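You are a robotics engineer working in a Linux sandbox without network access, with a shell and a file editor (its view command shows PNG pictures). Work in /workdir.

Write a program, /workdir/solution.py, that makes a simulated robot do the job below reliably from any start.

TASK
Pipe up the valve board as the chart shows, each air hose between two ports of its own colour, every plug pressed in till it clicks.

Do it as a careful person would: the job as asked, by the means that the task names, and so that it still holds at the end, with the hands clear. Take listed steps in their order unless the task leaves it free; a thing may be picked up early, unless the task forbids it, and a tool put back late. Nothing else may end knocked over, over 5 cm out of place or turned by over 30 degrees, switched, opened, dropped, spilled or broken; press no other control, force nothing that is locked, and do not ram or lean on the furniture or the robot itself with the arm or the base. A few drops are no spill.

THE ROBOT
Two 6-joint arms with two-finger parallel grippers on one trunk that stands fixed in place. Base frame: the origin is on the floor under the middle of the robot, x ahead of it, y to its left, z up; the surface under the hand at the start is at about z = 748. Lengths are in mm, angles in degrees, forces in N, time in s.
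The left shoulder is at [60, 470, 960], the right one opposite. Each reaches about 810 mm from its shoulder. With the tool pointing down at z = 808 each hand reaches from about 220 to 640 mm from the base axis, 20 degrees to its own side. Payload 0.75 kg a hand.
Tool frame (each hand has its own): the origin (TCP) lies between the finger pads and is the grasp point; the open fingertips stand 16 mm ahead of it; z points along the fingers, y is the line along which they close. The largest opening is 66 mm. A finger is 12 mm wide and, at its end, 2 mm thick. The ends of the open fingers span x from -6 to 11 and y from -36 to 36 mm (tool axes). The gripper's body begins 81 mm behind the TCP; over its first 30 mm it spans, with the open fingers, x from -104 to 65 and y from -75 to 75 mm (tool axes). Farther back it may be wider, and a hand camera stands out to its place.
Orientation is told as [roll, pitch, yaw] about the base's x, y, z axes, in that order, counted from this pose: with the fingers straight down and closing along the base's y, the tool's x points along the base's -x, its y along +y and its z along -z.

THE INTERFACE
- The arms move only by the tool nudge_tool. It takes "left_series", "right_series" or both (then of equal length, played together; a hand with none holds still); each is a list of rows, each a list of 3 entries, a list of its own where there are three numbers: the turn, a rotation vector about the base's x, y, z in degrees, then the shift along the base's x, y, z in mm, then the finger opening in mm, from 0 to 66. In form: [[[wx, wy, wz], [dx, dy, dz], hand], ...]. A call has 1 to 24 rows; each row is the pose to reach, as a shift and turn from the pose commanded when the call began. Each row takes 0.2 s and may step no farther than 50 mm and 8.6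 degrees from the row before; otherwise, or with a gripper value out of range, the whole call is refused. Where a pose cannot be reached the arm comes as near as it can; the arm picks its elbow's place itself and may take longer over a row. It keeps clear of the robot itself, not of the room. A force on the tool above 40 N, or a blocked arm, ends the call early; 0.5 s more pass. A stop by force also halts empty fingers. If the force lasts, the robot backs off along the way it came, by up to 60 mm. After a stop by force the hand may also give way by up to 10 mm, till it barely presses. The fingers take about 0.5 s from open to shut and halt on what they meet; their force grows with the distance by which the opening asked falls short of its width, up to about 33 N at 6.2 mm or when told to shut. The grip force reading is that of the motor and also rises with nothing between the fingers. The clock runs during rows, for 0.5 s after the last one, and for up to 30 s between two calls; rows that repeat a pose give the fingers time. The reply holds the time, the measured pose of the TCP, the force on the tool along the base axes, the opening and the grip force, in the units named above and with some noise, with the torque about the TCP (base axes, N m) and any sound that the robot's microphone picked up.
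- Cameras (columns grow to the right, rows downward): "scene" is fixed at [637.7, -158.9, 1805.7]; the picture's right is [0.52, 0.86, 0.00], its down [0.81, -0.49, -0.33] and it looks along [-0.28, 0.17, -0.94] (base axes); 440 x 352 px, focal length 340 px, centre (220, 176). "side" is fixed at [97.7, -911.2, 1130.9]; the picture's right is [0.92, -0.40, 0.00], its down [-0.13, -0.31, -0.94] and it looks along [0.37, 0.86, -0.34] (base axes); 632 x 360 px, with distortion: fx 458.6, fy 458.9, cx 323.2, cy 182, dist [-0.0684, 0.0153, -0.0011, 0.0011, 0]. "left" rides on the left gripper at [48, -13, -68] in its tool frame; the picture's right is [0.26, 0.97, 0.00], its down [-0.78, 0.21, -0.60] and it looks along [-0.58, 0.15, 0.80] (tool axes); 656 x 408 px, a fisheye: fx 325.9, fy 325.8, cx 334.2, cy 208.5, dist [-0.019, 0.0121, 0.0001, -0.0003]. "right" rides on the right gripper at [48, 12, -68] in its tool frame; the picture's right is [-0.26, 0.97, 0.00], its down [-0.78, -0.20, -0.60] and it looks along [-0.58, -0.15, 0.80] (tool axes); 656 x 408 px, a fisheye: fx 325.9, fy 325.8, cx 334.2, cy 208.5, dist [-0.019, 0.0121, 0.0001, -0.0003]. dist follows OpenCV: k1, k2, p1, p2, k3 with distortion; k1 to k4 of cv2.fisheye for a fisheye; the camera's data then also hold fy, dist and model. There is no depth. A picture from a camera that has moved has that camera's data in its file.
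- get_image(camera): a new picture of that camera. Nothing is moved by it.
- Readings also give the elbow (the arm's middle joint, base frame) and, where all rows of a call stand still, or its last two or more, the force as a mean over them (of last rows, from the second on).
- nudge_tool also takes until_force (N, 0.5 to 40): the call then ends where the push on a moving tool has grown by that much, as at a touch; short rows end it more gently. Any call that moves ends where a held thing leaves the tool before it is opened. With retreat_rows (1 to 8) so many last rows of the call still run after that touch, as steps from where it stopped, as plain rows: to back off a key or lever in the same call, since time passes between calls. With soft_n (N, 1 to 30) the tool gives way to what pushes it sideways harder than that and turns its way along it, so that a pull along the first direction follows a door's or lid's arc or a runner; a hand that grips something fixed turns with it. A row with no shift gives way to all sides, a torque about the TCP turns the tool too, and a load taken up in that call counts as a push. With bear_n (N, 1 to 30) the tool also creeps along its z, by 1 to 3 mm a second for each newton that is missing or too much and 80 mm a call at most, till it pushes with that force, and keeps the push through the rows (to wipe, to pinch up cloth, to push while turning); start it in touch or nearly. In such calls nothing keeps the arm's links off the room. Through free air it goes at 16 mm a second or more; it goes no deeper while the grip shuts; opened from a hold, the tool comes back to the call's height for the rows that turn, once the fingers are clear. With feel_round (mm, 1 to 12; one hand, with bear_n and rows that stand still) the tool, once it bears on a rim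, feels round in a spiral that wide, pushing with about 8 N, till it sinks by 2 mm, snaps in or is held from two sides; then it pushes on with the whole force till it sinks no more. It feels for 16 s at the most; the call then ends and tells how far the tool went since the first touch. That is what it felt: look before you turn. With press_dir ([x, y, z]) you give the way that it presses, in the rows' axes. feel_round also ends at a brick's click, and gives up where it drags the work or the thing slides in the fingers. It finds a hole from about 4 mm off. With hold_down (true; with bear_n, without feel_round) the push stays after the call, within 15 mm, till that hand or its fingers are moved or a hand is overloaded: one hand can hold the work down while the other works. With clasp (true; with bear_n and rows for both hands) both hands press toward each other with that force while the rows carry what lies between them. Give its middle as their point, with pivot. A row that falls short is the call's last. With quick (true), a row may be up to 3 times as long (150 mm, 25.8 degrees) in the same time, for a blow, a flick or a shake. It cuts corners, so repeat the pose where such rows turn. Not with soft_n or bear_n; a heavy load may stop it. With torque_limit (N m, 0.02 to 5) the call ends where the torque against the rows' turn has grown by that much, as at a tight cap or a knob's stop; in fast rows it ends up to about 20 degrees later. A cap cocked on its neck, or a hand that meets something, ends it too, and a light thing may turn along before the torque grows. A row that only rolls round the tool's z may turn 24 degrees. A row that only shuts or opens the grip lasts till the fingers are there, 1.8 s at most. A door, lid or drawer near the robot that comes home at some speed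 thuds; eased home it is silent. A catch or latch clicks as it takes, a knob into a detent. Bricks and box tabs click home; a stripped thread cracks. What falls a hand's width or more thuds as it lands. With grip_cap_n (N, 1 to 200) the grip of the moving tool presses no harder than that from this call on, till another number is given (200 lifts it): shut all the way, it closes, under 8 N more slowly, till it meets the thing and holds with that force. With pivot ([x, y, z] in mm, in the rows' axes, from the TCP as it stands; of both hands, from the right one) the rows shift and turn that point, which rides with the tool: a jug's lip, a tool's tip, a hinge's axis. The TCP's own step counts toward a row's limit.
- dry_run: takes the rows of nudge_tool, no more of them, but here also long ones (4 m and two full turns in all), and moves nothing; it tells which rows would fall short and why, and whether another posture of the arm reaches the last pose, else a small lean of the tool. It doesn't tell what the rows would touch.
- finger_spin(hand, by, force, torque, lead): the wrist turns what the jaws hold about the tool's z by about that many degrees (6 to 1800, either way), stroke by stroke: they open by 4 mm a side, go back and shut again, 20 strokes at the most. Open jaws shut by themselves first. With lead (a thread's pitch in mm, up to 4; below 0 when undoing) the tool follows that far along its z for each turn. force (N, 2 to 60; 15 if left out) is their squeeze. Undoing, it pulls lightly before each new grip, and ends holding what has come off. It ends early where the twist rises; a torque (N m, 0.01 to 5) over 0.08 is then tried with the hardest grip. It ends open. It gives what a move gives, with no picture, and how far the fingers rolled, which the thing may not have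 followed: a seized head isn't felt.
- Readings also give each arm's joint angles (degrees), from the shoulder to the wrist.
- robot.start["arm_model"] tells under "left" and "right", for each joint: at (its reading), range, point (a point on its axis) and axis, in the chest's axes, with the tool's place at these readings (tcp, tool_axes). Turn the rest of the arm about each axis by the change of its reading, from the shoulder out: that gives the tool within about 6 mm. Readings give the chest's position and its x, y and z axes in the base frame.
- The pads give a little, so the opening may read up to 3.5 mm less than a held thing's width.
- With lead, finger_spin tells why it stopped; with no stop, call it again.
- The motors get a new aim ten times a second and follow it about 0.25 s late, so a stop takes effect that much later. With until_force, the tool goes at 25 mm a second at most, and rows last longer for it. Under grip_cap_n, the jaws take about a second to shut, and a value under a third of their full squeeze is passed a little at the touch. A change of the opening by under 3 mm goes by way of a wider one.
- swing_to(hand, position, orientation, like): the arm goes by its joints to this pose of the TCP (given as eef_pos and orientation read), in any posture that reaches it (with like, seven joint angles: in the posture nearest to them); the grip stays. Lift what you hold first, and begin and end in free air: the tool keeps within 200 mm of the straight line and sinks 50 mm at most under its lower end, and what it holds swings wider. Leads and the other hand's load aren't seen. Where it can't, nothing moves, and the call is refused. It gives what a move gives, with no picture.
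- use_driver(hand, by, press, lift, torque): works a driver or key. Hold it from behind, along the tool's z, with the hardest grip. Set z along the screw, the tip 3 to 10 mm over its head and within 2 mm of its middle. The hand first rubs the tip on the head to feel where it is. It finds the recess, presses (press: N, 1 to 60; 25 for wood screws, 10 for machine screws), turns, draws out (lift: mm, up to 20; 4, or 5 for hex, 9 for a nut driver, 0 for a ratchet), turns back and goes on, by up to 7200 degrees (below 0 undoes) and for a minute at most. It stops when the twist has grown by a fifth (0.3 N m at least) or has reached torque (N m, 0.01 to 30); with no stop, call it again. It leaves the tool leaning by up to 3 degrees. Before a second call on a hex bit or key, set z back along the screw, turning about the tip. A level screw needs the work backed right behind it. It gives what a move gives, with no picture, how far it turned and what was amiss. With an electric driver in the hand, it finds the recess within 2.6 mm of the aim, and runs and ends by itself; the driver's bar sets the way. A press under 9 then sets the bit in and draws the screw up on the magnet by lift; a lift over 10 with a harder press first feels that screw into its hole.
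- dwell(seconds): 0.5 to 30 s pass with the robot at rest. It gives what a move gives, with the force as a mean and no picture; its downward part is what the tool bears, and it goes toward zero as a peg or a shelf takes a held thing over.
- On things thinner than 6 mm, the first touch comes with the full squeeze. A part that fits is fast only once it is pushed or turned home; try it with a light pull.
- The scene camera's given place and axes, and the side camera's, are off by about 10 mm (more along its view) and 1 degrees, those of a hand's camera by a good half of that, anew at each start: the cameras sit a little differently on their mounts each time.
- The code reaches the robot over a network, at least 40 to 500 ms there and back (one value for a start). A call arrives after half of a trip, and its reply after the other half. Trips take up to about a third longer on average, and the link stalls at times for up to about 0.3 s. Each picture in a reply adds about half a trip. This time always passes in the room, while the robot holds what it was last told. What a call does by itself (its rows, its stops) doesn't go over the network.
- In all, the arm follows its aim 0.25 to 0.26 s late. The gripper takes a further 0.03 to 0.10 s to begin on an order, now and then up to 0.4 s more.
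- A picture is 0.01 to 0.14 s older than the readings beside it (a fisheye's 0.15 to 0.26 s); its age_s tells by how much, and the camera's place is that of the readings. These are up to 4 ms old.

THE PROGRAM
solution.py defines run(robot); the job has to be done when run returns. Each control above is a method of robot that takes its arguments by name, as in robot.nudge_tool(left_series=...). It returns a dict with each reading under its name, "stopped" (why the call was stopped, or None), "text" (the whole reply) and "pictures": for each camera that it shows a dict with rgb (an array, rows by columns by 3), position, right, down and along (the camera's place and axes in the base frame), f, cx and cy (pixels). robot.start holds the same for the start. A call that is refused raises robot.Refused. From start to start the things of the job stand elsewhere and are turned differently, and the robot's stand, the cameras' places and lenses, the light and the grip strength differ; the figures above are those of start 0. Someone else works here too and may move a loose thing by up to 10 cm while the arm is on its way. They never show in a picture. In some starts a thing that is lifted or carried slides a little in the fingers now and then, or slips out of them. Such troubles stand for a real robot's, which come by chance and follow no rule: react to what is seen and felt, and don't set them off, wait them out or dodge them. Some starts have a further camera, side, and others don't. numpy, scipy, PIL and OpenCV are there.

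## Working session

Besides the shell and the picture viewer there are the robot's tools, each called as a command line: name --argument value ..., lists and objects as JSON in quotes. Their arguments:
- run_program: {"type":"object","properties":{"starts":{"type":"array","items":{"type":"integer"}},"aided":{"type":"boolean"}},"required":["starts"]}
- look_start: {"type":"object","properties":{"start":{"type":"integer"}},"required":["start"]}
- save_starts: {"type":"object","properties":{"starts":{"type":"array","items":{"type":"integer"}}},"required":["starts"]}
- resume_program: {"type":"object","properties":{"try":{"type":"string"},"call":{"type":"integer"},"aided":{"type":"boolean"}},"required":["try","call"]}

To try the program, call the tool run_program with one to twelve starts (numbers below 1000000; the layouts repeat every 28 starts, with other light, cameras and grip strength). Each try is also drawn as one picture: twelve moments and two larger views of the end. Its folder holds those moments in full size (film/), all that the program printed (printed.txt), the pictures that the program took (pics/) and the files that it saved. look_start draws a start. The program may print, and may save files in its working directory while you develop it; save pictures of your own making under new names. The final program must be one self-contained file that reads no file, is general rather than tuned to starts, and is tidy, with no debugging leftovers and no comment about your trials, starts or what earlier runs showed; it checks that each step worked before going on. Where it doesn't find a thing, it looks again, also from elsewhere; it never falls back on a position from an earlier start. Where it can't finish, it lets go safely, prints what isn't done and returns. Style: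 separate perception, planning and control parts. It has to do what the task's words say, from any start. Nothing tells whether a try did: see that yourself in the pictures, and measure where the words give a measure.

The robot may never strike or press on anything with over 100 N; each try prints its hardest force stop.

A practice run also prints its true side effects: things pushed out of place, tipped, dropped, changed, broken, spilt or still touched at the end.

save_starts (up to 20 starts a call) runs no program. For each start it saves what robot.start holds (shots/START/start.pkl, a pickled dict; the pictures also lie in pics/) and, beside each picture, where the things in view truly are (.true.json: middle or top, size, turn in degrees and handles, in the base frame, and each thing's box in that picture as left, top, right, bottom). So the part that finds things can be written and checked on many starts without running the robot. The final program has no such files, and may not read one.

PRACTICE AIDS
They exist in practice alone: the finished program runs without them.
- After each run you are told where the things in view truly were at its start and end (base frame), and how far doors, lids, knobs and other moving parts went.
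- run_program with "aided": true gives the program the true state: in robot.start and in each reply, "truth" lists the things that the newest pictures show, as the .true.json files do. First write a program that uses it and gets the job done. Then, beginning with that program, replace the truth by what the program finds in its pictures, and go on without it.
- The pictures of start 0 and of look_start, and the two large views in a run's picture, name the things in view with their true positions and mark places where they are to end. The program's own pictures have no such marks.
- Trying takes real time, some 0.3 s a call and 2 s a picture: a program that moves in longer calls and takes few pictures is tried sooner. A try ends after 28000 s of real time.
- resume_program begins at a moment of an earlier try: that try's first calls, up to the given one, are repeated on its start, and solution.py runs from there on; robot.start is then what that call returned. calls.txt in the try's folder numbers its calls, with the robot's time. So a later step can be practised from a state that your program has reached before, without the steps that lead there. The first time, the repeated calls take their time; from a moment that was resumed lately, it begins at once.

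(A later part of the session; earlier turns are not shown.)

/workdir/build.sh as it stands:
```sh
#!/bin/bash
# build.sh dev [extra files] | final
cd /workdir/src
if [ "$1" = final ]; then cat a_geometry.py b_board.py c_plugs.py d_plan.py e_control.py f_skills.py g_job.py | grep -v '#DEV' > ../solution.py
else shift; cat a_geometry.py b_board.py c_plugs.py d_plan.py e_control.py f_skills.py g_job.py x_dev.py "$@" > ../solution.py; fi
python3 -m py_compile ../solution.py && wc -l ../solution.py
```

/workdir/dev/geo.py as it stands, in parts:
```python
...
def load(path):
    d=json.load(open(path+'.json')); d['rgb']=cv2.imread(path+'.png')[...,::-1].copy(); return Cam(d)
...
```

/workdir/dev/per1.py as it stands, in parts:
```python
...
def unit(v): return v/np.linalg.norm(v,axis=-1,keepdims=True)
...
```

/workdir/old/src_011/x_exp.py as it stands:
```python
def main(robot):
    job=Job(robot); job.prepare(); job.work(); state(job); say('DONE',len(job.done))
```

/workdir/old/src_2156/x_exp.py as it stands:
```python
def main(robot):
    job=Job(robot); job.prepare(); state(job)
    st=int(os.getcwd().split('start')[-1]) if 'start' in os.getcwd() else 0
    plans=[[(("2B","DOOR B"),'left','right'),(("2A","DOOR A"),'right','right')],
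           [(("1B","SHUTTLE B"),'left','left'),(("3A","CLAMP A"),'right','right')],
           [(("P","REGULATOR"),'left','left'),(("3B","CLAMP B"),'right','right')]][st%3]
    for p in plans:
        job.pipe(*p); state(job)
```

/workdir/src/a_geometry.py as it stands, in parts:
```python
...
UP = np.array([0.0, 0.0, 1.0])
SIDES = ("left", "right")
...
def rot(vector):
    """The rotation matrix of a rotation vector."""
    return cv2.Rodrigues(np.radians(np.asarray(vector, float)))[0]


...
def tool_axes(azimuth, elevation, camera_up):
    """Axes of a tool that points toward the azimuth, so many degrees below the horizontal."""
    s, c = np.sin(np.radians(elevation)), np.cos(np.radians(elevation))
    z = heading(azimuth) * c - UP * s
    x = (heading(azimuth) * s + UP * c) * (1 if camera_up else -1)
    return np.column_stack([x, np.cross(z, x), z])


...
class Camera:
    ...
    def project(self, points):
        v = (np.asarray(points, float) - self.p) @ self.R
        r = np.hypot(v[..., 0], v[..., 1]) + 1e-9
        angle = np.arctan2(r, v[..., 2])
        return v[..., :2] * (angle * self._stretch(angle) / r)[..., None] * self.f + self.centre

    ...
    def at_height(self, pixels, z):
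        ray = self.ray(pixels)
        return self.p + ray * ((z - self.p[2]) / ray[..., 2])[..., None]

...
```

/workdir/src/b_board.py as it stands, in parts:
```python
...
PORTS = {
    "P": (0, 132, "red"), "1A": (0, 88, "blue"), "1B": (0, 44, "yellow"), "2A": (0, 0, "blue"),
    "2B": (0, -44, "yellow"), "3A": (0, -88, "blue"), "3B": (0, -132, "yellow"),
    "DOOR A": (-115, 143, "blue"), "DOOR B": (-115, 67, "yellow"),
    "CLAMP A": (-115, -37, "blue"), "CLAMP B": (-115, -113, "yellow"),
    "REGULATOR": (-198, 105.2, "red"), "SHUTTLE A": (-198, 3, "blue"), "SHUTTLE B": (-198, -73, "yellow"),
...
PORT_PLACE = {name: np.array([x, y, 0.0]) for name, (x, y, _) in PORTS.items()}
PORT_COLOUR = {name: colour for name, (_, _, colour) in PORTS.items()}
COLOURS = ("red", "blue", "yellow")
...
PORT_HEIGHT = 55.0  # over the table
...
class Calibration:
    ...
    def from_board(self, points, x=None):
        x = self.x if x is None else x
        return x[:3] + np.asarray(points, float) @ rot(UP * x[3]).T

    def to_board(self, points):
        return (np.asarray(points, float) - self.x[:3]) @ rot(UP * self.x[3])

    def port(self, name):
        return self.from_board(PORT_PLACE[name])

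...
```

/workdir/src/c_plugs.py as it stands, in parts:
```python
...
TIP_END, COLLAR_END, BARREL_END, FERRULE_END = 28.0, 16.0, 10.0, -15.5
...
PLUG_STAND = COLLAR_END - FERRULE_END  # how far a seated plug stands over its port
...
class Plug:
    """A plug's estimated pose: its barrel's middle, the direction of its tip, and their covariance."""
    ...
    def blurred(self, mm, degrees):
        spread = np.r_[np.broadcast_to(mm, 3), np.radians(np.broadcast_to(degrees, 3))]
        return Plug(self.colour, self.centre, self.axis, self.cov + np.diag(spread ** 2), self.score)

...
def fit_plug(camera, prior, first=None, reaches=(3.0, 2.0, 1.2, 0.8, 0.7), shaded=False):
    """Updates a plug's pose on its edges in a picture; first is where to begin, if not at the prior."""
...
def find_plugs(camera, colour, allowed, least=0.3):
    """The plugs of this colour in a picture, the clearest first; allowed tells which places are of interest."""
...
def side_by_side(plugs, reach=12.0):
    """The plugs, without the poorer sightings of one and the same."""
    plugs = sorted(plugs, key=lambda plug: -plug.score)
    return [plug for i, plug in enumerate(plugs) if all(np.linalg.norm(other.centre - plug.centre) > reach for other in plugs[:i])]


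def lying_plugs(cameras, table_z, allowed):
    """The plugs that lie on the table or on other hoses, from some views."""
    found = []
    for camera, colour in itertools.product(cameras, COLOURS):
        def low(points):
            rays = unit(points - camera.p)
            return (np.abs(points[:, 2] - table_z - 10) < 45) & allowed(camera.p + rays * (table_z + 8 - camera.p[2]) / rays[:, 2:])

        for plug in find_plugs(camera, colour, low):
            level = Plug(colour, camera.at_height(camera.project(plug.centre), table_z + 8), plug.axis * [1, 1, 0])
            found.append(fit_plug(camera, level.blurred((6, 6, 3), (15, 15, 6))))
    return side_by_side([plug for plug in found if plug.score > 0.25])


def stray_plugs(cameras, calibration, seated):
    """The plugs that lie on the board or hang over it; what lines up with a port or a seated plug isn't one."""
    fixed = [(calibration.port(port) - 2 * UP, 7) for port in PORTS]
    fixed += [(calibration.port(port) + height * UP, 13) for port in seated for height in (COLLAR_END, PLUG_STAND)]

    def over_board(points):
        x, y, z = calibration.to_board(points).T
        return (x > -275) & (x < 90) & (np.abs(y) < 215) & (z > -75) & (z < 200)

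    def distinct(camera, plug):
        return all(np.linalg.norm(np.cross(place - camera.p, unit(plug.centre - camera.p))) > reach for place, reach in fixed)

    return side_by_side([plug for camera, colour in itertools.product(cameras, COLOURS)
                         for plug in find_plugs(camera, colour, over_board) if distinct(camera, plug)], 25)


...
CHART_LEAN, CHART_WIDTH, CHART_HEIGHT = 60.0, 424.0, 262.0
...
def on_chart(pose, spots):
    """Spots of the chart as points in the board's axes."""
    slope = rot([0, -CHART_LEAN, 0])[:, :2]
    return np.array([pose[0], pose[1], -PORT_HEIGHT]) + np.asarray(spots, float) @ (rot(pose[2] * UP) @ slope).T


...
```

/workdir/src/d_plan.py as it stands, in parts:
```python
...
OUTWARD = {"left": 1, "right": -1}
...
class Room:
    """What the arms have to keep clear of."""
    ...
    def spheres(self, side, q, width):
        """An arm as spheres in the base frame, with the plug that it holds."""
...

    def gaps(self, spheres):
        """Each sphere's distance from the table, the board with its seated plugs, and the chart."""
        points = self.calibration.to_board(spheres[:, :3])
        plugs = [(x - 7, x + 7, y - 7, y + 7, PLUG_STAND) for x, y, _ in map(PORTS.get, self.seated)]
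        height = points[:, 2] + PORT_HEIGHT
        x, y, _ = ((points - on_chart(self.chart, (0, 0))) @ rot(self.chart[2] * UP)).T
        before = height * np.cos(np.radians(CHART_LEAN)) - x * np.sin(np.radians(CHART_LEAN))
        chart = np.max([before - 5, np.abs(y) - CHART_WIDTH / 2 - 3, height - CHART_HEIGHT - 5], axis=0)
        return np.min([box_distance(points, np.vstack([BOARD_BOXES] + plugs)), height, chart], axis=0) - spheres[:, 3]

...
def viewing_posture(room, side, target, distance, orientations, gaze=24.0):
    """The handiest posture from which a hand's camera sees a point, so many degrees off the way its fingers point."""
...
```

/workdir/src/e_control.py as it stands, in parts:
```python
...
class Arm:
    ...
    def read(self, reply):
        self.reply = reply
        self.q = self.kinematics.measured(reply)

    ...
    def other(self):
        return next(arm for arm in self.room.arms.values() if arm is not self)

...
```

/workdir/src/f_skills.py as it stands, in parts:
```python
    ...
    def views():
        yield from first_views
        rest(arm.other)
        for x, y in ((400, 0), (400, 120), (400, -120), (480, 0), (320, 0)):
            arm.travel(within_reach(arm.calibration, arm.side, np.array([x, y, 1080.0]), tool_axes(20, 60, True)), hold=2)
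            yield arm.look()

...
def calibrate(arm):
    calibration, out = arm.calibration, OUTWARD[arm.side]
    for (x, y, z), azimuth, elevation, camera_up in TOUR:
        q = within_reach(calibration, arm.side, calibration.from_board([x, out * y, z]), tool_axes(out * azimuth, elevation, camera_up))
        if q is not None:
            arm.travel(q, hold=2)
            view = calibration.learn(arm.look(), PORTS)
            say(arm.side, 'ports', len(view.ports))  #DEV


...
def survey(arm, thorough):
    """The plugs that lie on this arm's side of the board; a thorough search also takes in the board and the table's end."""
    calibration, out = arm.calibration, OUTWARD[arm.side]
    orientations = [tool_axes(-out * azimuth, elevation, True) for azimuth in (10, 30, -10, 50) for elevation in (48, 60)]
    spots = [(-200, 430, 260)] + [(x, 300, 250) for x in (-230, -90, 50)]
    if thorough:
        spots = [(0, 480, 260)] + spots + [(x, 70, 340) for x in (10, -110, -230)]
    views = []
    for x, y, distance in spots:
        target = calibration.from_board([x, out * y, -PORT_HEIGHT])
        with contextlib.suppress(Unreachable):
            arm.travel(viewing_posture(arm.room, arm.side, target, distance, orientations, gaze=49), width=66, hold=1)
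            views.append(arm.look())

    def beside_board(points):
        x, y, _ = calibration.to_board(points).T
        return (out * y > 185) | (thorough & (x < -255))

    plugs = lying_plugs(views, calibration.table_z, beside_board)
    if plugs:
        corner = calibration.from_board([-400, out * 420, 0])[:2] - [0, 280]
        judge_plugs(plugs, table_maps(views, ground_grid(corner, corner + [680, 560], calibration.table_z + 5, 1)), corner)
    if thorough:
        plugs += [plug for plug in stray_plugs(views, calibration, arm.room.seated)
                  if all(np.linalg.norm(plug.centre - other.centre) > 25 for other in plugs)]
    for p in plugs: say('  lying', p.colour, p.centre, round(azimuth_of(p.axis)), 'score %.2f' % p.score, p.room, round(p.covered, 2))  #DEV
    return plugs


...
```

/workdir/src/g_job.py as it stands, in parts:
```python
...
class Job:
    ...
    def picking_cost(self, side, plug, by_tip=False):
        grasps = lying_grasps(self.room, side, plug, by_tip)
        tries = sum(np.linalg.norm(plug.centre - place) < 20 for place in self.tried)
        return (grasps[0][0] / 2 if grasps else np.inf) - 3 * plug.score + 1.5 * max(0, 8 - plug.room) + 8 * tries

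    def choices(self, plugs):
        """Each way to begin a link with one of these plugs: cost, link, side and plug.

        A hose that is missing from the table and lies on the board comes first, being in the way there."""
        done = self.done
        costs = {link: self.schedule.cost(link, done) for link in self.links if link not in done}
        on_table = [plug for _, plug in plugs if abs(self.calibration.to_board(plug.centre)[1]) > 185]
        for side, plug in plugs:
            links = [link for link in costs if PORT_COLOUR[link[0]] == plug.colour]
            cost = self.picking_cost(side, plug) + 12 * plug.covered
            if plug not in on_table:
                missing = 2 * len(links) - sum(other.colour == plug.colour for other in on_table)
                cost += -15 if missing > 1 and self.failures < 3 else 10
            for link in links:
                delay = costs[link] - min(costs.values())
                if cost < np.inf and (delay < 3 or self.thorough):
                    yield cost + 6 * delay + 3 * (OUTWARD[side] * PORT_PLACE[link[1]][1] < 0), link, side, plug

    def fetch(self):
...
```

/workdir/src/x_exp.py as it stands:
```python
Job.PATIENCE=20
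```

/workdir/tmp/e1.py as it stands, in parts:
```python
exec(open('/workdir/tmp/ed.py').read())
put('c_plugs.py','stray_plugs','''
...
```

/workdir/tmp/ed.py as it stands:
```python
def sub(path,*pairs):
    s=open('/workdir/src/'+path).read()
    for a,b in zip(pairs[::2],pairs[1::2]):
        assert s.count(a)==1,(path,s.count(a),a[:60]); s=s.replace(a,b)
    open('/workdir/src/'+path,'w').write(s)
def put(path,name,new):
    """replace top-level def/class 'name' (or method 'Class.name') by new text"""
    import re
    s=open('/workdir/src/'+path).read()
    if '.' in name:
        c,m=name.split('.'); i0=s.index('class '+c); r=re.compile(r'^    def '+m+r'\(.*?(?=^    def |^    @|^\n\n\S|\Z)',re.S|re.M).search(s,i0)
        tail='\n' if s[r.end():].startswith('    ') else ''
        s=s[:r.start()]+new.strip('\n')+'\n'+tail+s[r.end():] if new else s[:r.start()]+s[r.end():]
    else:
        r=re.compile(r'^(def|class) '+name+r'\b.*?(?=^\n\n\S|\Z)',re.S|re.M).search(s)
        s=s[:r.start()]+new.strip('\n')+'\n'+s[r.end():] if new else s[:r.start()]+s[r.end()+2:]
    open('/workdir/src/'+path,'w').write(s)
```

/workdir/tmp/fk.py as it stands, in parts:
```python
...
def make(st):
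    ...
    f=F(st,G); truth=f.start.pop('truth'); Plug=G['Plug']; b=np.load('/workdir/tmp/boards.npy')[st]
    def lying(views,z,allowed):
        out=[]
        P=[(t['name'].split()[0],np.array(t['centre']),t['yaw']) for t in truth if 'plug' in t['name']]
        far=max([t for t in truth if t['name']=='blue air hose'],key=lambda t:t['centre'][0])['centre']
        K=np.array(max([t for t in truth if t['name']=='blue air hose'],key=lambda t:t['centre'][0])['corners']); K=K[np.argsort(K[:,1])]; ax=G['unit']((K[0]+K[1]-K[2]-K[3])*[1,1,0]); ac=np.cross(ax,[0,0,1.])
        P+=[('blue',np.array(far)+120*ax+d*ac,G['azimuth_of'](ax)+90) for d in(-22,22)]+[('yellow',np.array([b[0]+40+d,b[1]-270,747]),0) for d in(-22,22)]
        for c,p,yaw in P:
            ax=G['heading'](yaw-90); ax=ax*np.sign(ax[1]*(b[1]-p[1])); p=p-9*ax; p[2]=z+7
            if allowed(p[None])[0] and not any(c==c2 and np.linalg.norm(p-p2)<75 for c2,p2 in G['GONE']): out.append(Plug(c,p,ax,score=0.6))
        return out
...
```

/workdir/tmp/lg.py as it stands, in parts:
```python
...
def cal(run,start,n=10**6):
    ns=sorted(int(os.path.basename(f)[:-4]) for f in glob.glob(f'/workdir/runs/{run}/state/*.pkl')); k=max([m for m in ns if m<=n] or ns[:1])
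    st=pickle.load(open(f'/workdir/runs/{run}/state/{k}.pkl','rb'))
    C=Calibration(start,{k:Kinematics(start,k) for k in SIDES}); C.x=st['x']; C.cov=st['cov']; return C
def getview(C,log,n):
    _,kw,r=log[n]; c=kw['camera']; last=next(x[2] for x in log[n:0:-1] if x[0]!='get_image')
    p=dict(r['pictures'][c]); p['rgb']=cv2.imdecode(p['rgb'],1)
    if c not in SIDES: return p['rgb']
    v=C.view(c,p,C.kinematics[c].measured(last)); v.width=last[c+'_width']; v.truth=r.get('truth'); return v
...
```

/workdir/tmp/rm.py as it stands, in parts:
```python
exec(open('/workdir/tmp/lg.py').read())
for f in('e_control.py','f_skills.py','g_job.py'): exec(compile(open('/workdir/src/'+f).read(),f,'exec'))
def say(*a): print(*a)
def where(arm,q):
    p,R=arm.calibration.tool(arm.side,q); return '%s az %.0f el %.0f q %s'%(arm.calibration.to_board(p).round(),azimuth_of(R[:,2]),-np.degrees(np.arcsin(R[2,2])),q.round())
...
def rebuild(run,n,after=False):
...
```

```bash
cd /workdir && W=170 tmp/L 020_start134 985 1020 'reach miss|goal|awkward'; tmp/S 020_start134 | tail -c 600
```

```text
[985 2109s] hanging [373.53 -29.83 1028.99] [-0.18 -0.2 -0.96] score 0.59 rel [31.84 101. -183.88] truth ([46.1, 48.6, -217.3], 1)
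[987 2117s] sight [373.67 -35.32 1027.19] [-0.31 -0.17 -0.94] moved [0.14 -5.48 -1.8] score 0.67 0 truth ([47.1, 53.9, -215.8], 1)
[988 2117s] sight [373.55 -35.35 1027.18] [-0.32 -0.17 -0.93] moved [-0.12 -0.03 -0.] score 0.71 0 truth ([47.3, 53.9, -215.8], 1)
[988 2117s] grasp -15 cost 2.1 toward -17 slant 55
[990 2120s] sight [374.67 -34.91 1026.99] [-0.31 -0.13 -0.94] moved [1.12 0.44 -0.2] score 0.67 0 truth ([46.1, 53.1, -215.5], 1)
[991 2122s] reach miss [-0.22 -0.29 0.41] [-0.22 -0.29 0.41] [-0.13 -0.04 0.17 -0.11 -0.16 0.07]
[993 2123s] sight [375.18 -34.92 1027.17] [-0.3 -0.13 -0.94] moved [0.51 -0. 0.18] score 0.50 1 truth ([45.5, 53.1, -215.7], 1)
[994 2125s] closed 12.0 32.8
[995 2125s] hold [4.12 0.03 10.73] [53.19 0.01] tip [26.54 0.04 27.5] score 0.34 w 12.0
[996 2131s] awkward left 1B 39.4 49.0 True
[996 2131s] awkward right SHUTTLE B 1.0 1.0 True
[996 2131s] entry [(14.8), (12.4)]
[996 2131s] SEAT left 1B -80
[996 2131s] goal left [-4. 70. 70.] az -80 el 37 q [34. 46. 71. 64. 38. -89.]
[996 2131s] goal right [-205. -50. 150.] az 25 el 55 q [64. 8. 110. -37. 40. 63.]
[999 2140s] hold [4.85 -0.15 9.72] [51.15 0.66] tip [26.65 0.05 27.29] score 0.03 w 12.0
[999 2140s] hover 1B -80 ports [] local [-0.14 0.65 -0.36] q [35.44 50.48 65.56 63.48 37.22 -87.3]
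[1002 2145s] reach miss [0.07 3.84 -9.13] [1. 2.66 -4.53] [-0.13 -0.04 0.17 -0.11 0.03 0.03]
[1003 2146s] try -1.7 0.0 tip [0.77 -4.18 7.87]
[1005 2149s] TROUBLE the plug didn't click into 1B
[1007 2149s] awkward left 1B 39.4 49.0 True
[1007 2149s] awkward right SHUTTLE B 1.0 1.0 True
[1009 2158s] entry [(14.8), (12.4)]
[1009 2158s] SEAT left 1B -80
[1009 2158s] goal left [-4. 70. 70.] az -80 el 37 q [34. 46. 71. 64. 38. -89.]
[1009 2158s] goal right [-205. -50. 150.] az 25 el 55 q [64. 8. 110. -37. 40. 63.]
[1012 2168s] hold [4.44 -0.02 9.99] [53.03 -1.78] tip [26.81 -0.54 26.83] score 0.07 w 11.9
[1012 2168s] hover 1B -80 ports ['1B'] local [-0.17 0.28 -0.55] q [34.94 50.91 65.18 62.9 37.52 -87.11]
[1015 2172s] reach miss [-3.46 0.16 -9.46] [-1.3 -0.42 -3.84] [-0.13 -0.04 0.17 -0.11 0.12 0.05]
[1016 2174s] try -1.7 0.0 tip [4.26 -1.54 8.19]
[1018 2177s] TROUBLE the plug didn't click into 1B
[1020 2177s] awkward left 1B 39.4 49.0 True
[1020 2177s] awkward right SHUTTLE B 1.0 1.0 True
e had | 834 LINK (1B, SHUTTLE B) (left, right) right  579.84 -175.65 798.4  | 836 !! the yellow plug isnt where it was | 882 !! no hose is to be had | 924 !! no hose is to be had | 966 LINK (1B, SHUTTLE B) (left, right) right  621.88 -190.85 742.17 | 996 l:1B@-80 | 1005 !! the plug didnt click into 1B | 1009 l:1B@-80 | 1018 !! the plug didnt click into 1B | 1040 l:1B@-80 | 1049 !! the plug didnt click into 1B | 1053 l:1B@-80 | 1062 !! the plug didnt click into 1B | 1085 l:1B@-80 | 1094 !! the plug didnt click into 1B | 1097 l:1B@-80 | 1106 !! the plug didnt click into 1B | 1124 END cpu 477 | 
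```

```bash
cd /workdir && grep -n "CHART_" src/*.py | head; grep -n "def on_chart" -A8 src/*.py; python3 - <<'E'
import re,glob,numpy as np
B=np.load('/workdir/tmp/boards.npy'); seen={}
for d in sorted(glob.glob('/workdir/runs/01[3-8]*')+glob.glob('/workdir/runs/020*')):
    try: L=open(d+'/log.txt').read().splitlines()
    except: continue
    st=int(d.split('start')[1]); P=[]
    for l in L:
        if 'LINK' in l: break
        m=re.search(r'lying (\w+) \[([^\]]*)\]',l)
        if m: P.append((m.group(1),np.array(list(map(float,m.group(2).split())))[:2]-B[st%28][:2]))
    if P: seen[st%28]=(st,sum(p[1]>0 for c,p in P),sum(p[1]<0 for c,p in P),[(c[0],int(p[0]),int(p[1])) for c,p in P if p[0]>30 or p[0]<-250])
for k in sorted(seen): print(k,seen[k])
E
ls shots/22 shots/22/pics
```

```text
src/c_plugs.py:357:CHART_LEAN, CHART_WIDTH, CHART_HEIGHT = 60.0, 424.0, 262.0
src/c_plugs.py:359:CHART_DOTS = {name: np.array([217 + 0.83 * x, 70 + 0.72 * y]) for name, (x, y, _) in PORTS.items()}
src/c_plugs.py:365:    slope = rot([0, -CHART_LEAN, 0])[:, :2]
src/c_plugs.py:377:            dots = on_chart((0, 0, turn), list(CHART_DOTS.values()))
src/c_plugs.py:379:                              for name, dot in zip(CHART_DOTS, dots)], axis=0)
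src/c_plugs.py:389:        way = CHART_DOTS[b] - CHART_DOTS[a]
src/c_plugs.py:390:        spots = (CHART_DOTS[a] + np.linspace(0.1, 0.9, 40)[:, None, None] * way
src/d_plan.py:102:        before = height * np.cos(np.radians(CHART_LEAN)) - x * np.sin(np.radians(CHART_LEAN))
src/d_plan.py:103:        chart = np.max([before - 5, np.abs(y) - CHART_WIDTH / 2 - 3, height - CHART_HEIGHT - 5], axis=0)
src/c_plugs.py:363:def on_chart(pose, spots):
src/c_plugs.py-364-    """Spots of the chart as points in the board's axes."""
src/c_plugs.py-365-    slope = rot([0, -CHART_LEAN, 0])[:, :2]
src/c_plugs.py-366-    return np.array([pose[0], pose[1], -PORT_HEIGHT]) + np.asarray(spots, float) @ (rot(pose[2] * UP) @ slope).T
src/c_plugs.py-367-
src/c_plugs.py-368-
src/c_plugs.py-369-def find_chart(camera, calibration):
src/c_plugs.py-370-    """The pose of the chart at which its dots agree best with a picture, and the share of them that do."""
src/c_plugs.py-371-    maps = {colour: cv2.GaussianBlur(colourness(camera, colour), (0, 0), 2.0) for colour in COLOURS}
0 (28, np.int64(8), np.int64(5), [('b', 85, 271), ('b', 41, 280), ('r', -263, 294), ('y', 66, -263)])
1 (57, np.int64(8), np.int64(5), [('b', 44, 311), ('r', -295, 303), ('r', -253, 293)])
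2 (58, np.int64(8), np.int64(6), [('b', 32, 237), ('r', -254, 256), ('b', 78, 223), ('y', 32, -307)])
3 (31, np.int64(8), np.int64(6), [('r', -262, 278), ('b', 72, 240), ('b', 118, 240), ('y', 35, -264)])
4 (60, np.int64(8), np.int64(6), [('r', -292, 245), ('b', 63, 260), ('y', -294, -260)])
5 (61, np.int64(8), np.int64(6), [('b', 47, 248)])
6 (34, np.int64(8), np.int64(6), [('b', 46, 283), ('b', 89, 299), ('y', -266, -219), ('y', 73, -241)])
7 (119, np.int64(8), np.int64(6), [('r', -252, 265), ('b', 72, 281)])
8 (64, np.int64(8), np.int64(6), [('b', 109, 221), ('b', 152, 240)])
9 (121, np.int64(8), np.int64(6), [('b', 47, 240), ('b', 88, 260), ('y', 63, -235)])
10 (66, np.int64(8), np.int64(6), [('b', 112, 230), ('b', 65, 227), ('y', 73, -246)])
11 (123, np.int64(8), np.int64(6), [('b', 61, 214), ('r', -303, 215), ('r', -258, 222), ('y', -311, -275), ('y', -268, -290)])
12 (124, np.int64(8), np.int64(6), [('r', -258, 231), ('b', 84, 178), ('b', 128, 192), ('y', -254, -291), ('y', 41, -271)])
13 (125, np.int64(8), np.int64(6), [('b', 116, 226), ('b', 163, 234)])
14 (126, np.int64(8), np.int64(6), [('b', 79, 261), ('r', -251, 278), ('b', 34, 261)])
15 (71, np.int64(8), np.int64(6), [('b', 64, 216), ('r', -267, 250)])
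16 (44, np.int64(8), np.int64(6), [('b', 101, 313), ('b', 62, 309), ('r', -253, 312)])
17 (73, np.int64(8), np.int64(6), [('b', 104, 258), ('b', 64, 281), ('y', 37, -283)])
18 (74, np.int64(8), np.int64(6), [('b', 40, 283), ('r', -287, 244), ('y', 44, -282), ('y', -289, -264)])
19 (131, np.int64(8), np.int64(6), [('r', -262, 264), ('b', 67, 351), ('b', 53, 357), ('y', -265, -192)])
20 (132, np.int64(8), np.int64(6), [('b', 89, 283), ('r', -273, 235), ('b', 132, 266), ('y', 105, -225), ('y', 59, -221), ('y', -278, -216)])
21 (77, np.int64(8), np.int64(6), [('b', 48, 307), ('y', 64, -259), ('y', 104, -238)])
22 (134, np.int64(8), np.int64(4), [('r', -291, 290), ('b', 52, 314)])
23 (135, np.int64(8), np.int64(6), [('b', 65, 240), ('y', -264, -234), ('y', 60, -263)])
24 (136, np.int64(8), np.int64(6), [('b', 60, 263), ('r', -260, 235), ('y', -266, -216)])
25 (137, np.int64(8), np.int64(6), [('b', 67, 241), ('r', -264, 235), ('y', 32, -274)])
26 (82, np.int64(8), np.int64(6), [('b', 86, 245), ('b', 126, 267), ('y', 35, -265)])
27 (83, np.int64(8), np.int64(6), [('b', 75, 284), ('b', 30, 292), ('r', -252, 247)])
shots/22:
pics
start.pkl

shots/22/pics:
000_left.json
000_left.png
000_left.true.json
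000_right.json
000_right.png
000_right.true.json
000_scene.json
000_scene.png
000_scene.true.json
000_side.json
000_side.png
000_side.true.json
```

```bash
cd /workdir && sed -n '/^def table_maps/,/^CHART_LEAN/p' src/c_plugs.py; grep -n "def ground_grid" -A6 src/*.py; W=200 tmp/L 020_start131 472 483 'goal'; W=200 tmp/L 020_start132 190 204 'goal'
```

```text
def table_maps(cameras, grid):
    """For each hose colour, where it lies on the table; each spot is taken from the nearest view that shows it."""
    nearness = np.array([unhidden(camera, grid) / np.linalg.norm(grid - camera.p, axis=-1) for camera in cameras])
    best = np.argmax(nearness, axis=0)
    return {colour: (np.choose(best, [camera.sample(colourness(camera, colour), grid) for camera in cameras]) > 0.45)
            & (nearness.max(axis=0) > 0) for colour in COLOURS}


def map_values(image, spots):
    cells = np.clip(np.round(spots).astype(int), 0, np.array(image.shape) - 1)
    return image[cells[..., 0], cells[..., 1]]


def covered_share(plug, maps, corner):
    """Follows a plug's hose over the table; returns the share of it that is left where it first goes under another."""
    own = cv2.GaussianBlur(maps[plug.colour].astype(np.float32), (0, 0), 1.5)
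    others = np.any([seen for colour, seen in maps.items() if colour != plug.colour], axis=0)
    hose = np.maximum(own, 0.85 * cv2.dilate(others.astype(np.uint8), np.ones((3, 3))))
    spot, angle = (plug.centre - 18 * plug.axis)[:2] - corner, np.radians(azimuth_of(-plug.axis))
    bends = np.radians(np.arange(-4, 4.1, 0.5))[:, None]  # for each mm
    for length in np.arange(0, HOSE_LENGTH - 30, 3):
        angles = angle + bends * np.minimum(np.arange(1, 23), 12)
        arcs = spot + np.cumsum(np.stack([np.cos(angles), np.sin(angles)], axis=-1), axis=1)
        scores = map_values(hose, arcs).mean(axis=1) - 4 * np.abs(bends[:, 0])
        best = np.argmax(scores)
        if scores[best] < 0.25:
            break
        spot, angle = arcs[best, 2], angles[best, 2]
        TRACE.append(spot)  #DEV
        if np.any(map_values(others, arcs[best, :3]) & (map_values(own, arcs[best, :3]) < 0.3)):
            return 1 - length / HOSE_LENGTH
    return 0.0


def judge_plugs(plugs, maps, corner):
    """Notes for each lying plug the room beside it, and how much of its hose lies under others."""
    taken = np.any(list(maps.values()), axis=0)
    along, offsets = np.arange(-12, 11)[:, None, None], np.arange(9.5, 24)
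    for plug in plugs:
        line, across = plug.centre[:2] - corner + along * plug.axis[:2], unit(np.cross(UP, plug.axis))[:2]
        blocked = sum(map_values(taken, line + sign * offsets[:, None] * across).sum(axis=0) > 2 for sign in (1, -1))
        plug.room = offsets[np.argmax(blocked > 0)] - BARREL_RADIUS if blocked.any() else 17.0
        plug.covered = covered_share(plug, maps, corner)
TRACE=[]  #DEV


# ======================================================================================
# Perception: the chart
# ======================================================================================

# The chart leans back.  Its pose is the middle of its foot and its turn, in the board's axes.
CHART_LEAN, CHART_WIDTH, CHART_HEIGHT = 60.0, 424.0, 262.0
src/b_board.py:41:def ground_grid(low, high, z, scale):
src/b_board.py-42-    """Points of a level plane, so many to the mm; rows run along x and columns along y."""
src/b_board.py-43-    x, y = np.meshgrid(np.arange(low[0], high[0], 1 / scale), np.arange(low[1], high[1], 1 / scale), indexing="ij")
src/b_board.py-44-    return np.stack([x, y, np.full_like(x, z)], axis=-1)
src/b_board.py-45-
src/b_board.py-46-
src/b_board.py-47-def circle(centre, axis, radius, count=32):
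[472 996s] choice 9.6 ('1A', 'SHUTTLE A') left [656.8 210.99 749.14]
[472 996s] choice 12.3 ('1A', 'SHUTTLE A') left [643.73 217.62 747.33]
[472 996s] LINK ('1A', 'SHUTTLE A') ('left', 'right') left [656.8 210.99 749.14]
[474 1003s] sight [655.83 210.29 749.14] [0.02 -0.99 0.1] moved [-0.96 -0.7 -0.] score 0.40 2 truth ([-188.0, -158.3, 52.9], 1)
[475 1006s] reach miss [-0.92 0.52 0.01] [-0.92 0.52 0.01] [0.07 0.11 -0.19 0.03 0.01 -0.19]
[476 1007s] short 8.61198097312753
[477 1009s] at plug [-5.03 9.36 16.13] F [-17.8 4.3 6.2] [-13.2 3.6 11.9]
[480 1013s] closed 0.1 23.6
[481 1015s] TROUBLE the left hand missed the blue hose
[190 523s] choice 2.6 ('2B', 'DOOR B') right [589.57 -287.53 746.42]
[190 523s] choice 7.4 ('2B', 'DOOR B') left [453.81 168.98 747.15]
[190 523s] choice 7.4 ('2B', 'DOOR B') left [481.16 171.18 749.8]
[190 523s] LINK ('2B', 'DOOR B') ('right', 'left') right [589.57 -287.53 746.42]
[193 536s] sight [588.38 -287.69 747.05] [0.1 0.99 0.07] moved [-1.19 -0.17 0.63] score 0.69 0 truth ([-295.3, 3.8, -1.6], 90)
[194 538s] reach miss [0.49 -0.4 0.9] [0.49 -0.4 0.9] [0.03 -0.16 0.08 0.04 0.04 -0.03]
[195 540s] at plug [2.86 -0.06 11.44] F [-14.2 -2.1 6.2] [-14.3 -3. 7.1]
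[197 544s] closed 12.6 27.1
[198 544s] hold [0.24 0.37 10.87] [53.51 -0.45] tip [22.75 0.24 27.52] score 0.50 w 12.6
[200 550s] TEXT ['heard: thud', 'stopped in row 11 (right hand): the held thing left the tool; the commanded pose is now the measured one']
[202 552s] TROUBLE the right hand lost its hold
```

```bash
cd /workdir && cp -r src old/src_020 && python3 - <<'E'
exec(open('/workdir/tmp/ed.py').read())
put('c_plugs.py','lying_plugs','''def levelled(camera, plug, z):
    """A plug's pose, given that it lies flat at about this height."""
    level = Plug(plug.colour, camera.at_height(camera.project(plug.centre), z), plug.axis * [1, 1, 0])
    return fit_plug(camera, level.blurred((6, 6, 3), (15, 15, 6)))


def loose_plugs(camera, calibration, seated, allowed):
    """The plugs in a picture, but for what lines up with a port or a seated plug."""
    fixed = [(calibration.port(port) - 2 * UP, 7) for port in PORTS]
    fixed += [(calibration.port(port) + height * UP, 13) for port in seated for height in (COLLAR_END, PLUG_STAND)]
    return [plug for colour in COLOURS for plug in find_plugs(camera, colour, allowed)
            if all(np.linalg.norm(np.cross(place - camera.p, unit(plug.centre - camera.p))) > reach for place, reach in fixed)]


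def lying_plugs(cameras, calibration, seated, allowed):
    """The plugs that lie on the table or on other hoses, from some views."""
    found, z = [], calibration.table_z + 8
    for camera in cameras:
        def low(points):
            rays = unit(points - camera.p)
            return (np.abs(points[:, 2] - z - 2) < 45) & allowed(camera.p + rays * (z - camera.p[2]) / rays[:, 2:])

        found += [levelled(camera, plug, z) for plug in loose_plugs(camera, calibration, seated, low)]
    return side_by_side([plug for plug in found if plug.score > 0.25])
''')
put('c_plugs.py','stray_plugs','''def stray_plugs(cameras, calibration, seated):
    """The plugs that lie on the board or hang over it."""
    def over_board(points):
        x, y, z = calibration.to_board(points).T
        return (x > -275) & (x < 90) & (np.abs(y) < 215) & (z > -75) & (z < 200)

    on_plate = calibration.table_z + 14
    return side_by_side([plug if plug.centre[2] > on_plate else levelled(camera, plug, on_plate)
                         for camera in cameras for plug in loose_plugs(camera, calibration, seated, over_board)], 25)
''')
sub('d_plan.py','''        height = points[:, 2] + PORT_HEIGHT
        x, y, _ = ((points - on_chart(self.chart, (0, 0))) @ rot(self.chart[2] * UP)).T
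''','''        x, y, height = self.to_chart(spheres[:, :3]).T
''','''    def gaps(self, spheres):''','''    def to_chart(self, points):
        """Points as seen from the middle of the chart's foot."""
        return (self.calibration.to_board(points) - on_chart(self.chart, (0, 0))) @ rot(self.chart[2] * UP)

    def gaps(self, spheres):''')
sub('f_skills.py','''    calibration, out = arm.calibration, OUTWARD[arm.side]
    orientations = [tool_axes(-out * azimuth, elevation, True) for azimuth in (10, 30, -10, 50)''','''    room, calibration, out = arm.room, arm.calibration, OUTWARD[arm.side]
    orientations = [tool_axes(-out * azimuth, elevation, True) for azimuth in (10, 30, -10, 50)''',
'spots = [(0, 480, 260)] + spots + [(x, 70, 340) for x in (10, -110, -230)]','spots = [(0, 480, 260)] + spots + [(100, 180, 280)] + [(x, 70, 340) for x in (10, -110, -230)]',
'viewing_posture(arm.room, arm.side, target, distance, orientations, gaze=49)','viewing_posture(room, arm.side, target, distance, orientations, gaze=49)',
'''    def beside_board(points):
        x, y, _ = calibration.to_board(points).T
        return (out * y > 185) | (thorough & (x < -255))

    plugs = lying_plugs(views, calibration.table_z, beside_board)''','''    def round_board(points):
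        (x, y, _), (past_chart, along_chart, _) = calibration.to_board(points).T, room.to_chart(points).T
        beyond = (x > 50) & (out * y > 0) & ((past_chart < 0) | (np.abs(along_chart) > CHART_WIDTH / 2))
        return (out * y > 185) | beyond | (thorough & (x < -255))

    plugs = lying_plugs(views, calibration, room.seated, round_board)''',
'corner = calibration.from_board([-400, out * 420, 0])[:2] - [0, 280]','corner = calibration.from_board([-400, out * 390, 0])[:2] - [0, 310]',
'corner + [680, 560]','corner + [680, 620]',
'stray_plugs(views, calibration, arm.room.seated)','stray_plugs(views, calibration, room.seated)')
put('g_job.py','Job.choices','''    def choices(self, plugs):
        """Each way to begin a link with one of these plugs: cost, link, side and plug.

        The order of the links is given up only for want of hoses; one that has got onto the board comes first."""
        done = self.done
        costs = {link: self.schedule.cost(link, done) for link in self.links if link not in done}
        beside = [plug for _, plug in plugs if abs(self.calibration.to_board(plug.centre)[1]) > 185]
        for side, plug in plugs:
            links = [link for link in costs if PORT_COLOUR[link[0]] == plug.colour]
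            cost = self.picking_cost(side, plug) + 12 * plug.covered
            if plug not in beside:
                missing = 2 * len(links) - sum(other.colour == plug.colour for other in beside)
                cost += -15 * self.thorough if missing > 1 and self.failures < 3 else 10
            for link in links:
                delay = costs[link] - min(costs.values())
                if cost < np.inf and (delay < 3 or self.failures > 2):
                    yield cost + 6 * delay + 3 * (OUTWARD[side] * PORT_PLACE[link[1]][1] < 0), link, side, plug
''')
E
sed -i 's/def lying(views,z,allowed):/def lying(views,cal,seated,allowed):\n        z=cal.table_z/' tmp/fk.py
grep -h "no hose is to be had" runs/01[5-8]*/log.txt runs/020*/log.txt -c | tr '\n' ' '; grep -l "no hose is to be had" runs/01[5-8]*/log.txt runs/020*/log.txt; ls runs/*/log.pkl | tr '\n' ' '; cat tmp/rm.py | head -30
```

```text
1 14 0 0 0 0 0 0 0 0 0 0 0 0 0 0 0 0 0 0 0 0 0 0 0 0 1 0 0 0 0 0 0 0 0 7 0 0 0 runs/015_start29/log.txt
runs/015_start39/log.txt
runs/018_start83/log.txt
runs/020_start134/log.txt
runs/003_start0/log.pkl runs/004_start0/log.pkl runs/004_start17/log.pkl runs/005_start0/log.pkl runs/006_start12/log.pkl runs/006_start14/log.pkl runs/006_start22/log.pkl runs/006_start23/log.pkl runs/006_start3/log.pkl runs/006_start5/log.pkl runs/006_start8/log.pkl runs/007_start0/log.pkl runs/007_start10/log.pkl runs/007_start13/log.pkl runs/007_start2/log.pkl runs/007_start20/log.pkl runs/007_start5/log.pkl runs/008_start2/log.pkl runs/009_start0/log.pkl runs/009_start2/log.pkl runs/009_start3/log.pkl runs/009_start4/log.pkl runs/009_start5/log.pkl runs/009_start7/log.pkl runs/010_start0/log.pkl runs/010_start12/log.pkl runs/010_start14/log.pkl runs/010_start2/log.pkl runs/010_start4/log.pkl runs/010_start7/log.pkl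 runs/011_start2/log.pkl runs/011_start3/log.pkl runs/011_start4/log.pkl runs/012_start11/log.pkl runs/012_start25/log.pkl runs/014_start14/log.pkl runs/014_start15/log.pkl runs/014_start3/log.pkl runs/016_start0/log.pkl exec(open('/workdir/tmp/lg.py').read())
for f in('e_control.py','f_skills.py','g_job.py'): exec(compile(open('/workdir/src/'+f).read(),f,'exec'))
def say(*a): print(*a)
def where(arm,q):
    p,R=arm.calibration.tool(arm.side,q); return '%s az %.0f el %.0f q %s'%(arm.calibration.to_board(p).round(),azimuth_of(R[:,2]),-np.degrees(np.arcsin(R[2,2])),q.round())
class Stub:
    def __init__(s,start): s.start=start
def rebuild(run,n,after=False):
    start,log=load(run); ns=sorted(int(os.path.basename(f)[:-4]) for f in glob.glob(f'/workdir/runs/{run}/state/*.pkl'))
    k=min(m for m in ns if m>=n) if after else max(m for m in ns if m<=n)
    st=pickle.load(open(f'/workdir/runs/{run}/state/{k}.pkl','rb'))
    job=Job(Stub(start)); job.calibration.x=st['x']; job.calibration.cov=st['cov']; room=job.room
    room.seated=st['seated']; room.arches=st['arches']; room.chart=st['chart']; job.links=st['links']; job.link=st['link']; job.hands=st['hands']
    room.anchor=job.link[0] if job.link and job.link[0] in room.seated else None
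    last=next(x[2] for x in log[n:0:-1] if x[0]!='get_image')
    for side,a in job.arms.items():
        a.read(last); d=st['arms'][side]; a.width=d['width']; a.by_tip=d['by_tip']; a.held=d['held'] and Plug(d['held']['colour'],d['held']['centre'],d['held']['axis'],d['held']['cov'])
    return job,room,log
def explain(room,goals):
    sides=list(goals); q0=np.array([room.arms[s].q for s in sides]); q1=np.array(list(goals.values()))
    for s in sides: print(' from',where(room.arms[s],room.arms[s].q),'\n to  ',where(room.arms[s],goals[s]))
    for h in (0,50,110):
        a,b=(np.array([raised(room.calibration,s,j,h) if h else j for s,j in zip(sides,q)]) for q in (q0,q1))
        path=[dict(zip(sides,q)) for u,v in ((q0,a),(a,b),(b,q1)) for q in joint_line(u,v)][::2]
        print(h,'span',[round(room.span(q)) for q in path],'\n  clear',[round(room.clearance(q)) for q in path])
```

```bash
cd /workdir && cat tmp/dv.py | head; cat > tmp/sv.py <<'E'
exec(open('/workdir/tmp/rm.py').read())
def say(*a): pass
import sys
for run in sys.argv[1:]:
    L=open(f'/workdir/runs/{run}/log.txt').read().splitlines()
    ns=sorted({int(re.match(r'\[(\d+)',l).group(1)) for l in L if ' lying ' in l}); start,log=load(run)
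    st=pickle.load(open(sorted(glob.glob(f'/workdir/runs/{run}/state/*.pkl'))[0],'rb'))
    for n in ns:
        C=cal(run,start,n); room=Room(C); room.chart=st.get('chart',np.array([103,136,-2.5]))
        ks=sorted(int(os.path.basename(f)[:-4]) for f in glob.glob(f'/workdir/runs/{run}/state/*.pkl')); k=max([m for m in ks if m<=n] or ks[:1])
        seated=set(pickle.load(open(f'/workdir/runs/{run}/state/{k}.pkl','rb')).get('seated',()))
        im=[m for m in range(n,0,-1) if log[m][0]=='get_image' and log[m][1]['camera'] in SIDES][:4]; side=log[im[0]][1]['camera']; out=OUTWARD[side]
        views=[getview(C,log,m) for m in im if log[m][1]['camera']==side]
        def round_board(points):
            (x, y, _), (past_chart, along_chart, _) = C.to_board(points).T, room.to_chart(points).T
            beyond = (x > 50) & (out * y > 0) & ((past_chart < 0) | (np.abs(along_chart) > CHART_WIDTH / 2))
            return (out * y > 185) | beyond
        P=lying_plugs(views,C,seated,round_board)
        print(run,n,side,len(seated),len(P),sum(l.startswith('[%d '%n) and ' lying ' in l for l in L),[(p.colour,C.to_board(p.centre).round(),round(p.score,2)) for p in P if abs(C.to_board(p.centre)[1])<185],flush=True)
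E
(OMP_NUM_THREADS=1 python3 tmp/sv.py 006_start22 010_start12 014_start14 014_start3 > tmp/a.txt 2>&1 & OMP_NUM_THREADS=1 python3 tmp/sv.py 016_start0 012_start11 012_start25 014_start15 > tmp/b.txt 2>&1; wait); cat tmp/a.txt tmp/b.txt | cut -c1-220
```

```text
# dev helpers
import pickle,numpy as np,cv2,sys,glob,json,os
sys.path.insert(0,'/workdir/tmp'); from mont import mont
np.set_printoptions(precision=2,suppress=True,linewidth=200)
for f in('a_geometry.py','b_board.py','c_plugs.py','d_plan.py'):
    if os.path.exists('/workdir/src/'+f): exec(compile(open('/workdir/src/'+f).read(),f,'exec'))
def load7(s):
    start,log,marks=pickle.load(open(f'/workdir/runs/007_start{s}/log.pkl','rb'))
    K={k:Kinematics(start,k) for k in SIDES}; C=Calibration(start,K); M={t:d for k,t,d in marks}; C.x=M['cal']['x']; C.cov=M['cal']['cov']
    V={}; last=start
Traceback (most recent call last):
  File "/workdir/tmp/sv.py", line 5, in <module>
    L=open(f'/workdir/runs/{run}/log.txt').read().splitlines()
      ~~~~^^^^^^^^^^^^^^^^^^^^^^^^^^^^^^^^
FileNotFoundError: [Errno 2] No such file or directory: '/workdir/runs/006_start22/log.txt'
Traceback (most recent call last):
  File "/workdir/tmp/sv.py", line 7, in <module>
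    st=pickle.load(open(sorted(glob.glob(f'/workdir/runs/{run}/state/*.pkl'))[0],'rb'))
                        ~~~~~~~~~~~~~~~~~~~~~~~~~~~~~~~~~~~~~~~~~~~~~~~~~~~~~^^^
IndexError: list index out of range
```

```bash
cd /workdir && for f in runs/*/log.pkl; do d=$(dirname $f); [ -d $d/state ] && echo $(basename $d) $(ls $d/state | wc -l) $(du -m $f | cut -f1); done | tr '\n' ';'; (OMP_NUM_THREADS=1 python3 tmp/sv.py 014_start14 014_start3 > tmp/a.txt 2>&1 & OMP_NUM_THREADS=1 python3 tmp/sv.py 012_start11 012_start25 014_start15 > tmp/b.txt 2>&1; wait); cat tmp/a.txt tmp/b.txt | cut -c1-220
```

```text
009_start0 1 9;009_start2 1 9;009_start3 1 10;009_start4 1 11;009_start5 1 11;009_start7 1 14;010_start0 1 10;010_start12 2 21;010_start14 1 11;010_start2 1 11;010_start4 1 14;010_start7 2 23;011_start2 15 28;011_start3 11 19;011_start4 11 22;014_start14 3 23;014_start15 5 26;014_start3 3 20;014_start14 44 left 0 8 8 []
014_start14 57 right 0 6 6 []
014_start3 44 left 0 8 8 []
014_start3 55 right 0 6 6 []
Traceback (most recent call last):
  File "/workdir/tmp/sv.py", line 7, in <module>
    st=pickle.load(open(sorted(glob.glob(f'/workdir/runs/{run}/state/*.pkl'))[0],'rb'))
                        ~~~~~~~~~~~~~~~~~~~~~~~~~~~~~~~~~~~~~~~~~~~~~~~~~~~~~^^^
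IndexError: list index out of range
```

```bash
cd /workdir && ./build.sh dev x_exp.py && (OMP_NUM_THREADS=1 python3 tmp/fk.py 22 > tmp/fk_a.txt 2>&1 & OMP_NUM_THREADS=1 python3 - > tmp/fk_b.txt 2>&1 <<'E'
exec(open('/workdir/tmp/rm.py').read())
def say(*a): pass
job,room,log=rebuild('014_start15',60); C=job.calibration
# thorough survey postures, and strays on stored views
for side in SIDES:
    out=OUTWARD[side]; orientations = [tool_axes(-out * azimuth, elevation, True) for azimuth in (10, 30, -10, 50) for elevation in (48, 60)]
    for dx in (0,50):
        q=viewing_posture(room,side,C.from_board([100+dx,out*180,-PORT_HEIGHT]),280,orientations,gaze=49); print(side,q is not None and where(job.arms[side],q))
im=[m for m in range(1,len(log)) if log[m][0]=='get_image' and log[m][1]['camera'] in SIDES][:8]
print([(p.colour,C.to_board(p.centre).round(),round(p.score,2)) for p in stray_plugs([getview(C,log,m) for m in im],C,set())])
E
wait); tail -n 8 tmp/fk_a.txt tmp/fk_b.txt | cut -c1-400
```

```text
2453 ../solution.py
==> tmp/fk_a.txt <==
All 7 hoses are plugged in as the chart shows.
22
   36s
   [556 956s] END cpu 36

==> tmp/fk_b.txt <==
left [143. 165. 140.] az -10 el 48 q [  34.   56.   32.  -19.   52. -150.]
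left False
right [ 146. -168.  138.] az 10 el 48 q [  26.   41.   61.  -18.   37. -156.]
right [ 189. -153.  138.] az 30 el 48 q [ 21.  54.  36.   8.  47. 166.]
[]
```

```bash
cd /workdir && sed -i 's/\[(100, 180, 280)\]/[(60, 180, 280)]/' src/f_skills.py && ./build.sh dev x_exp.py
```

```text
2453 ../solution.py
```

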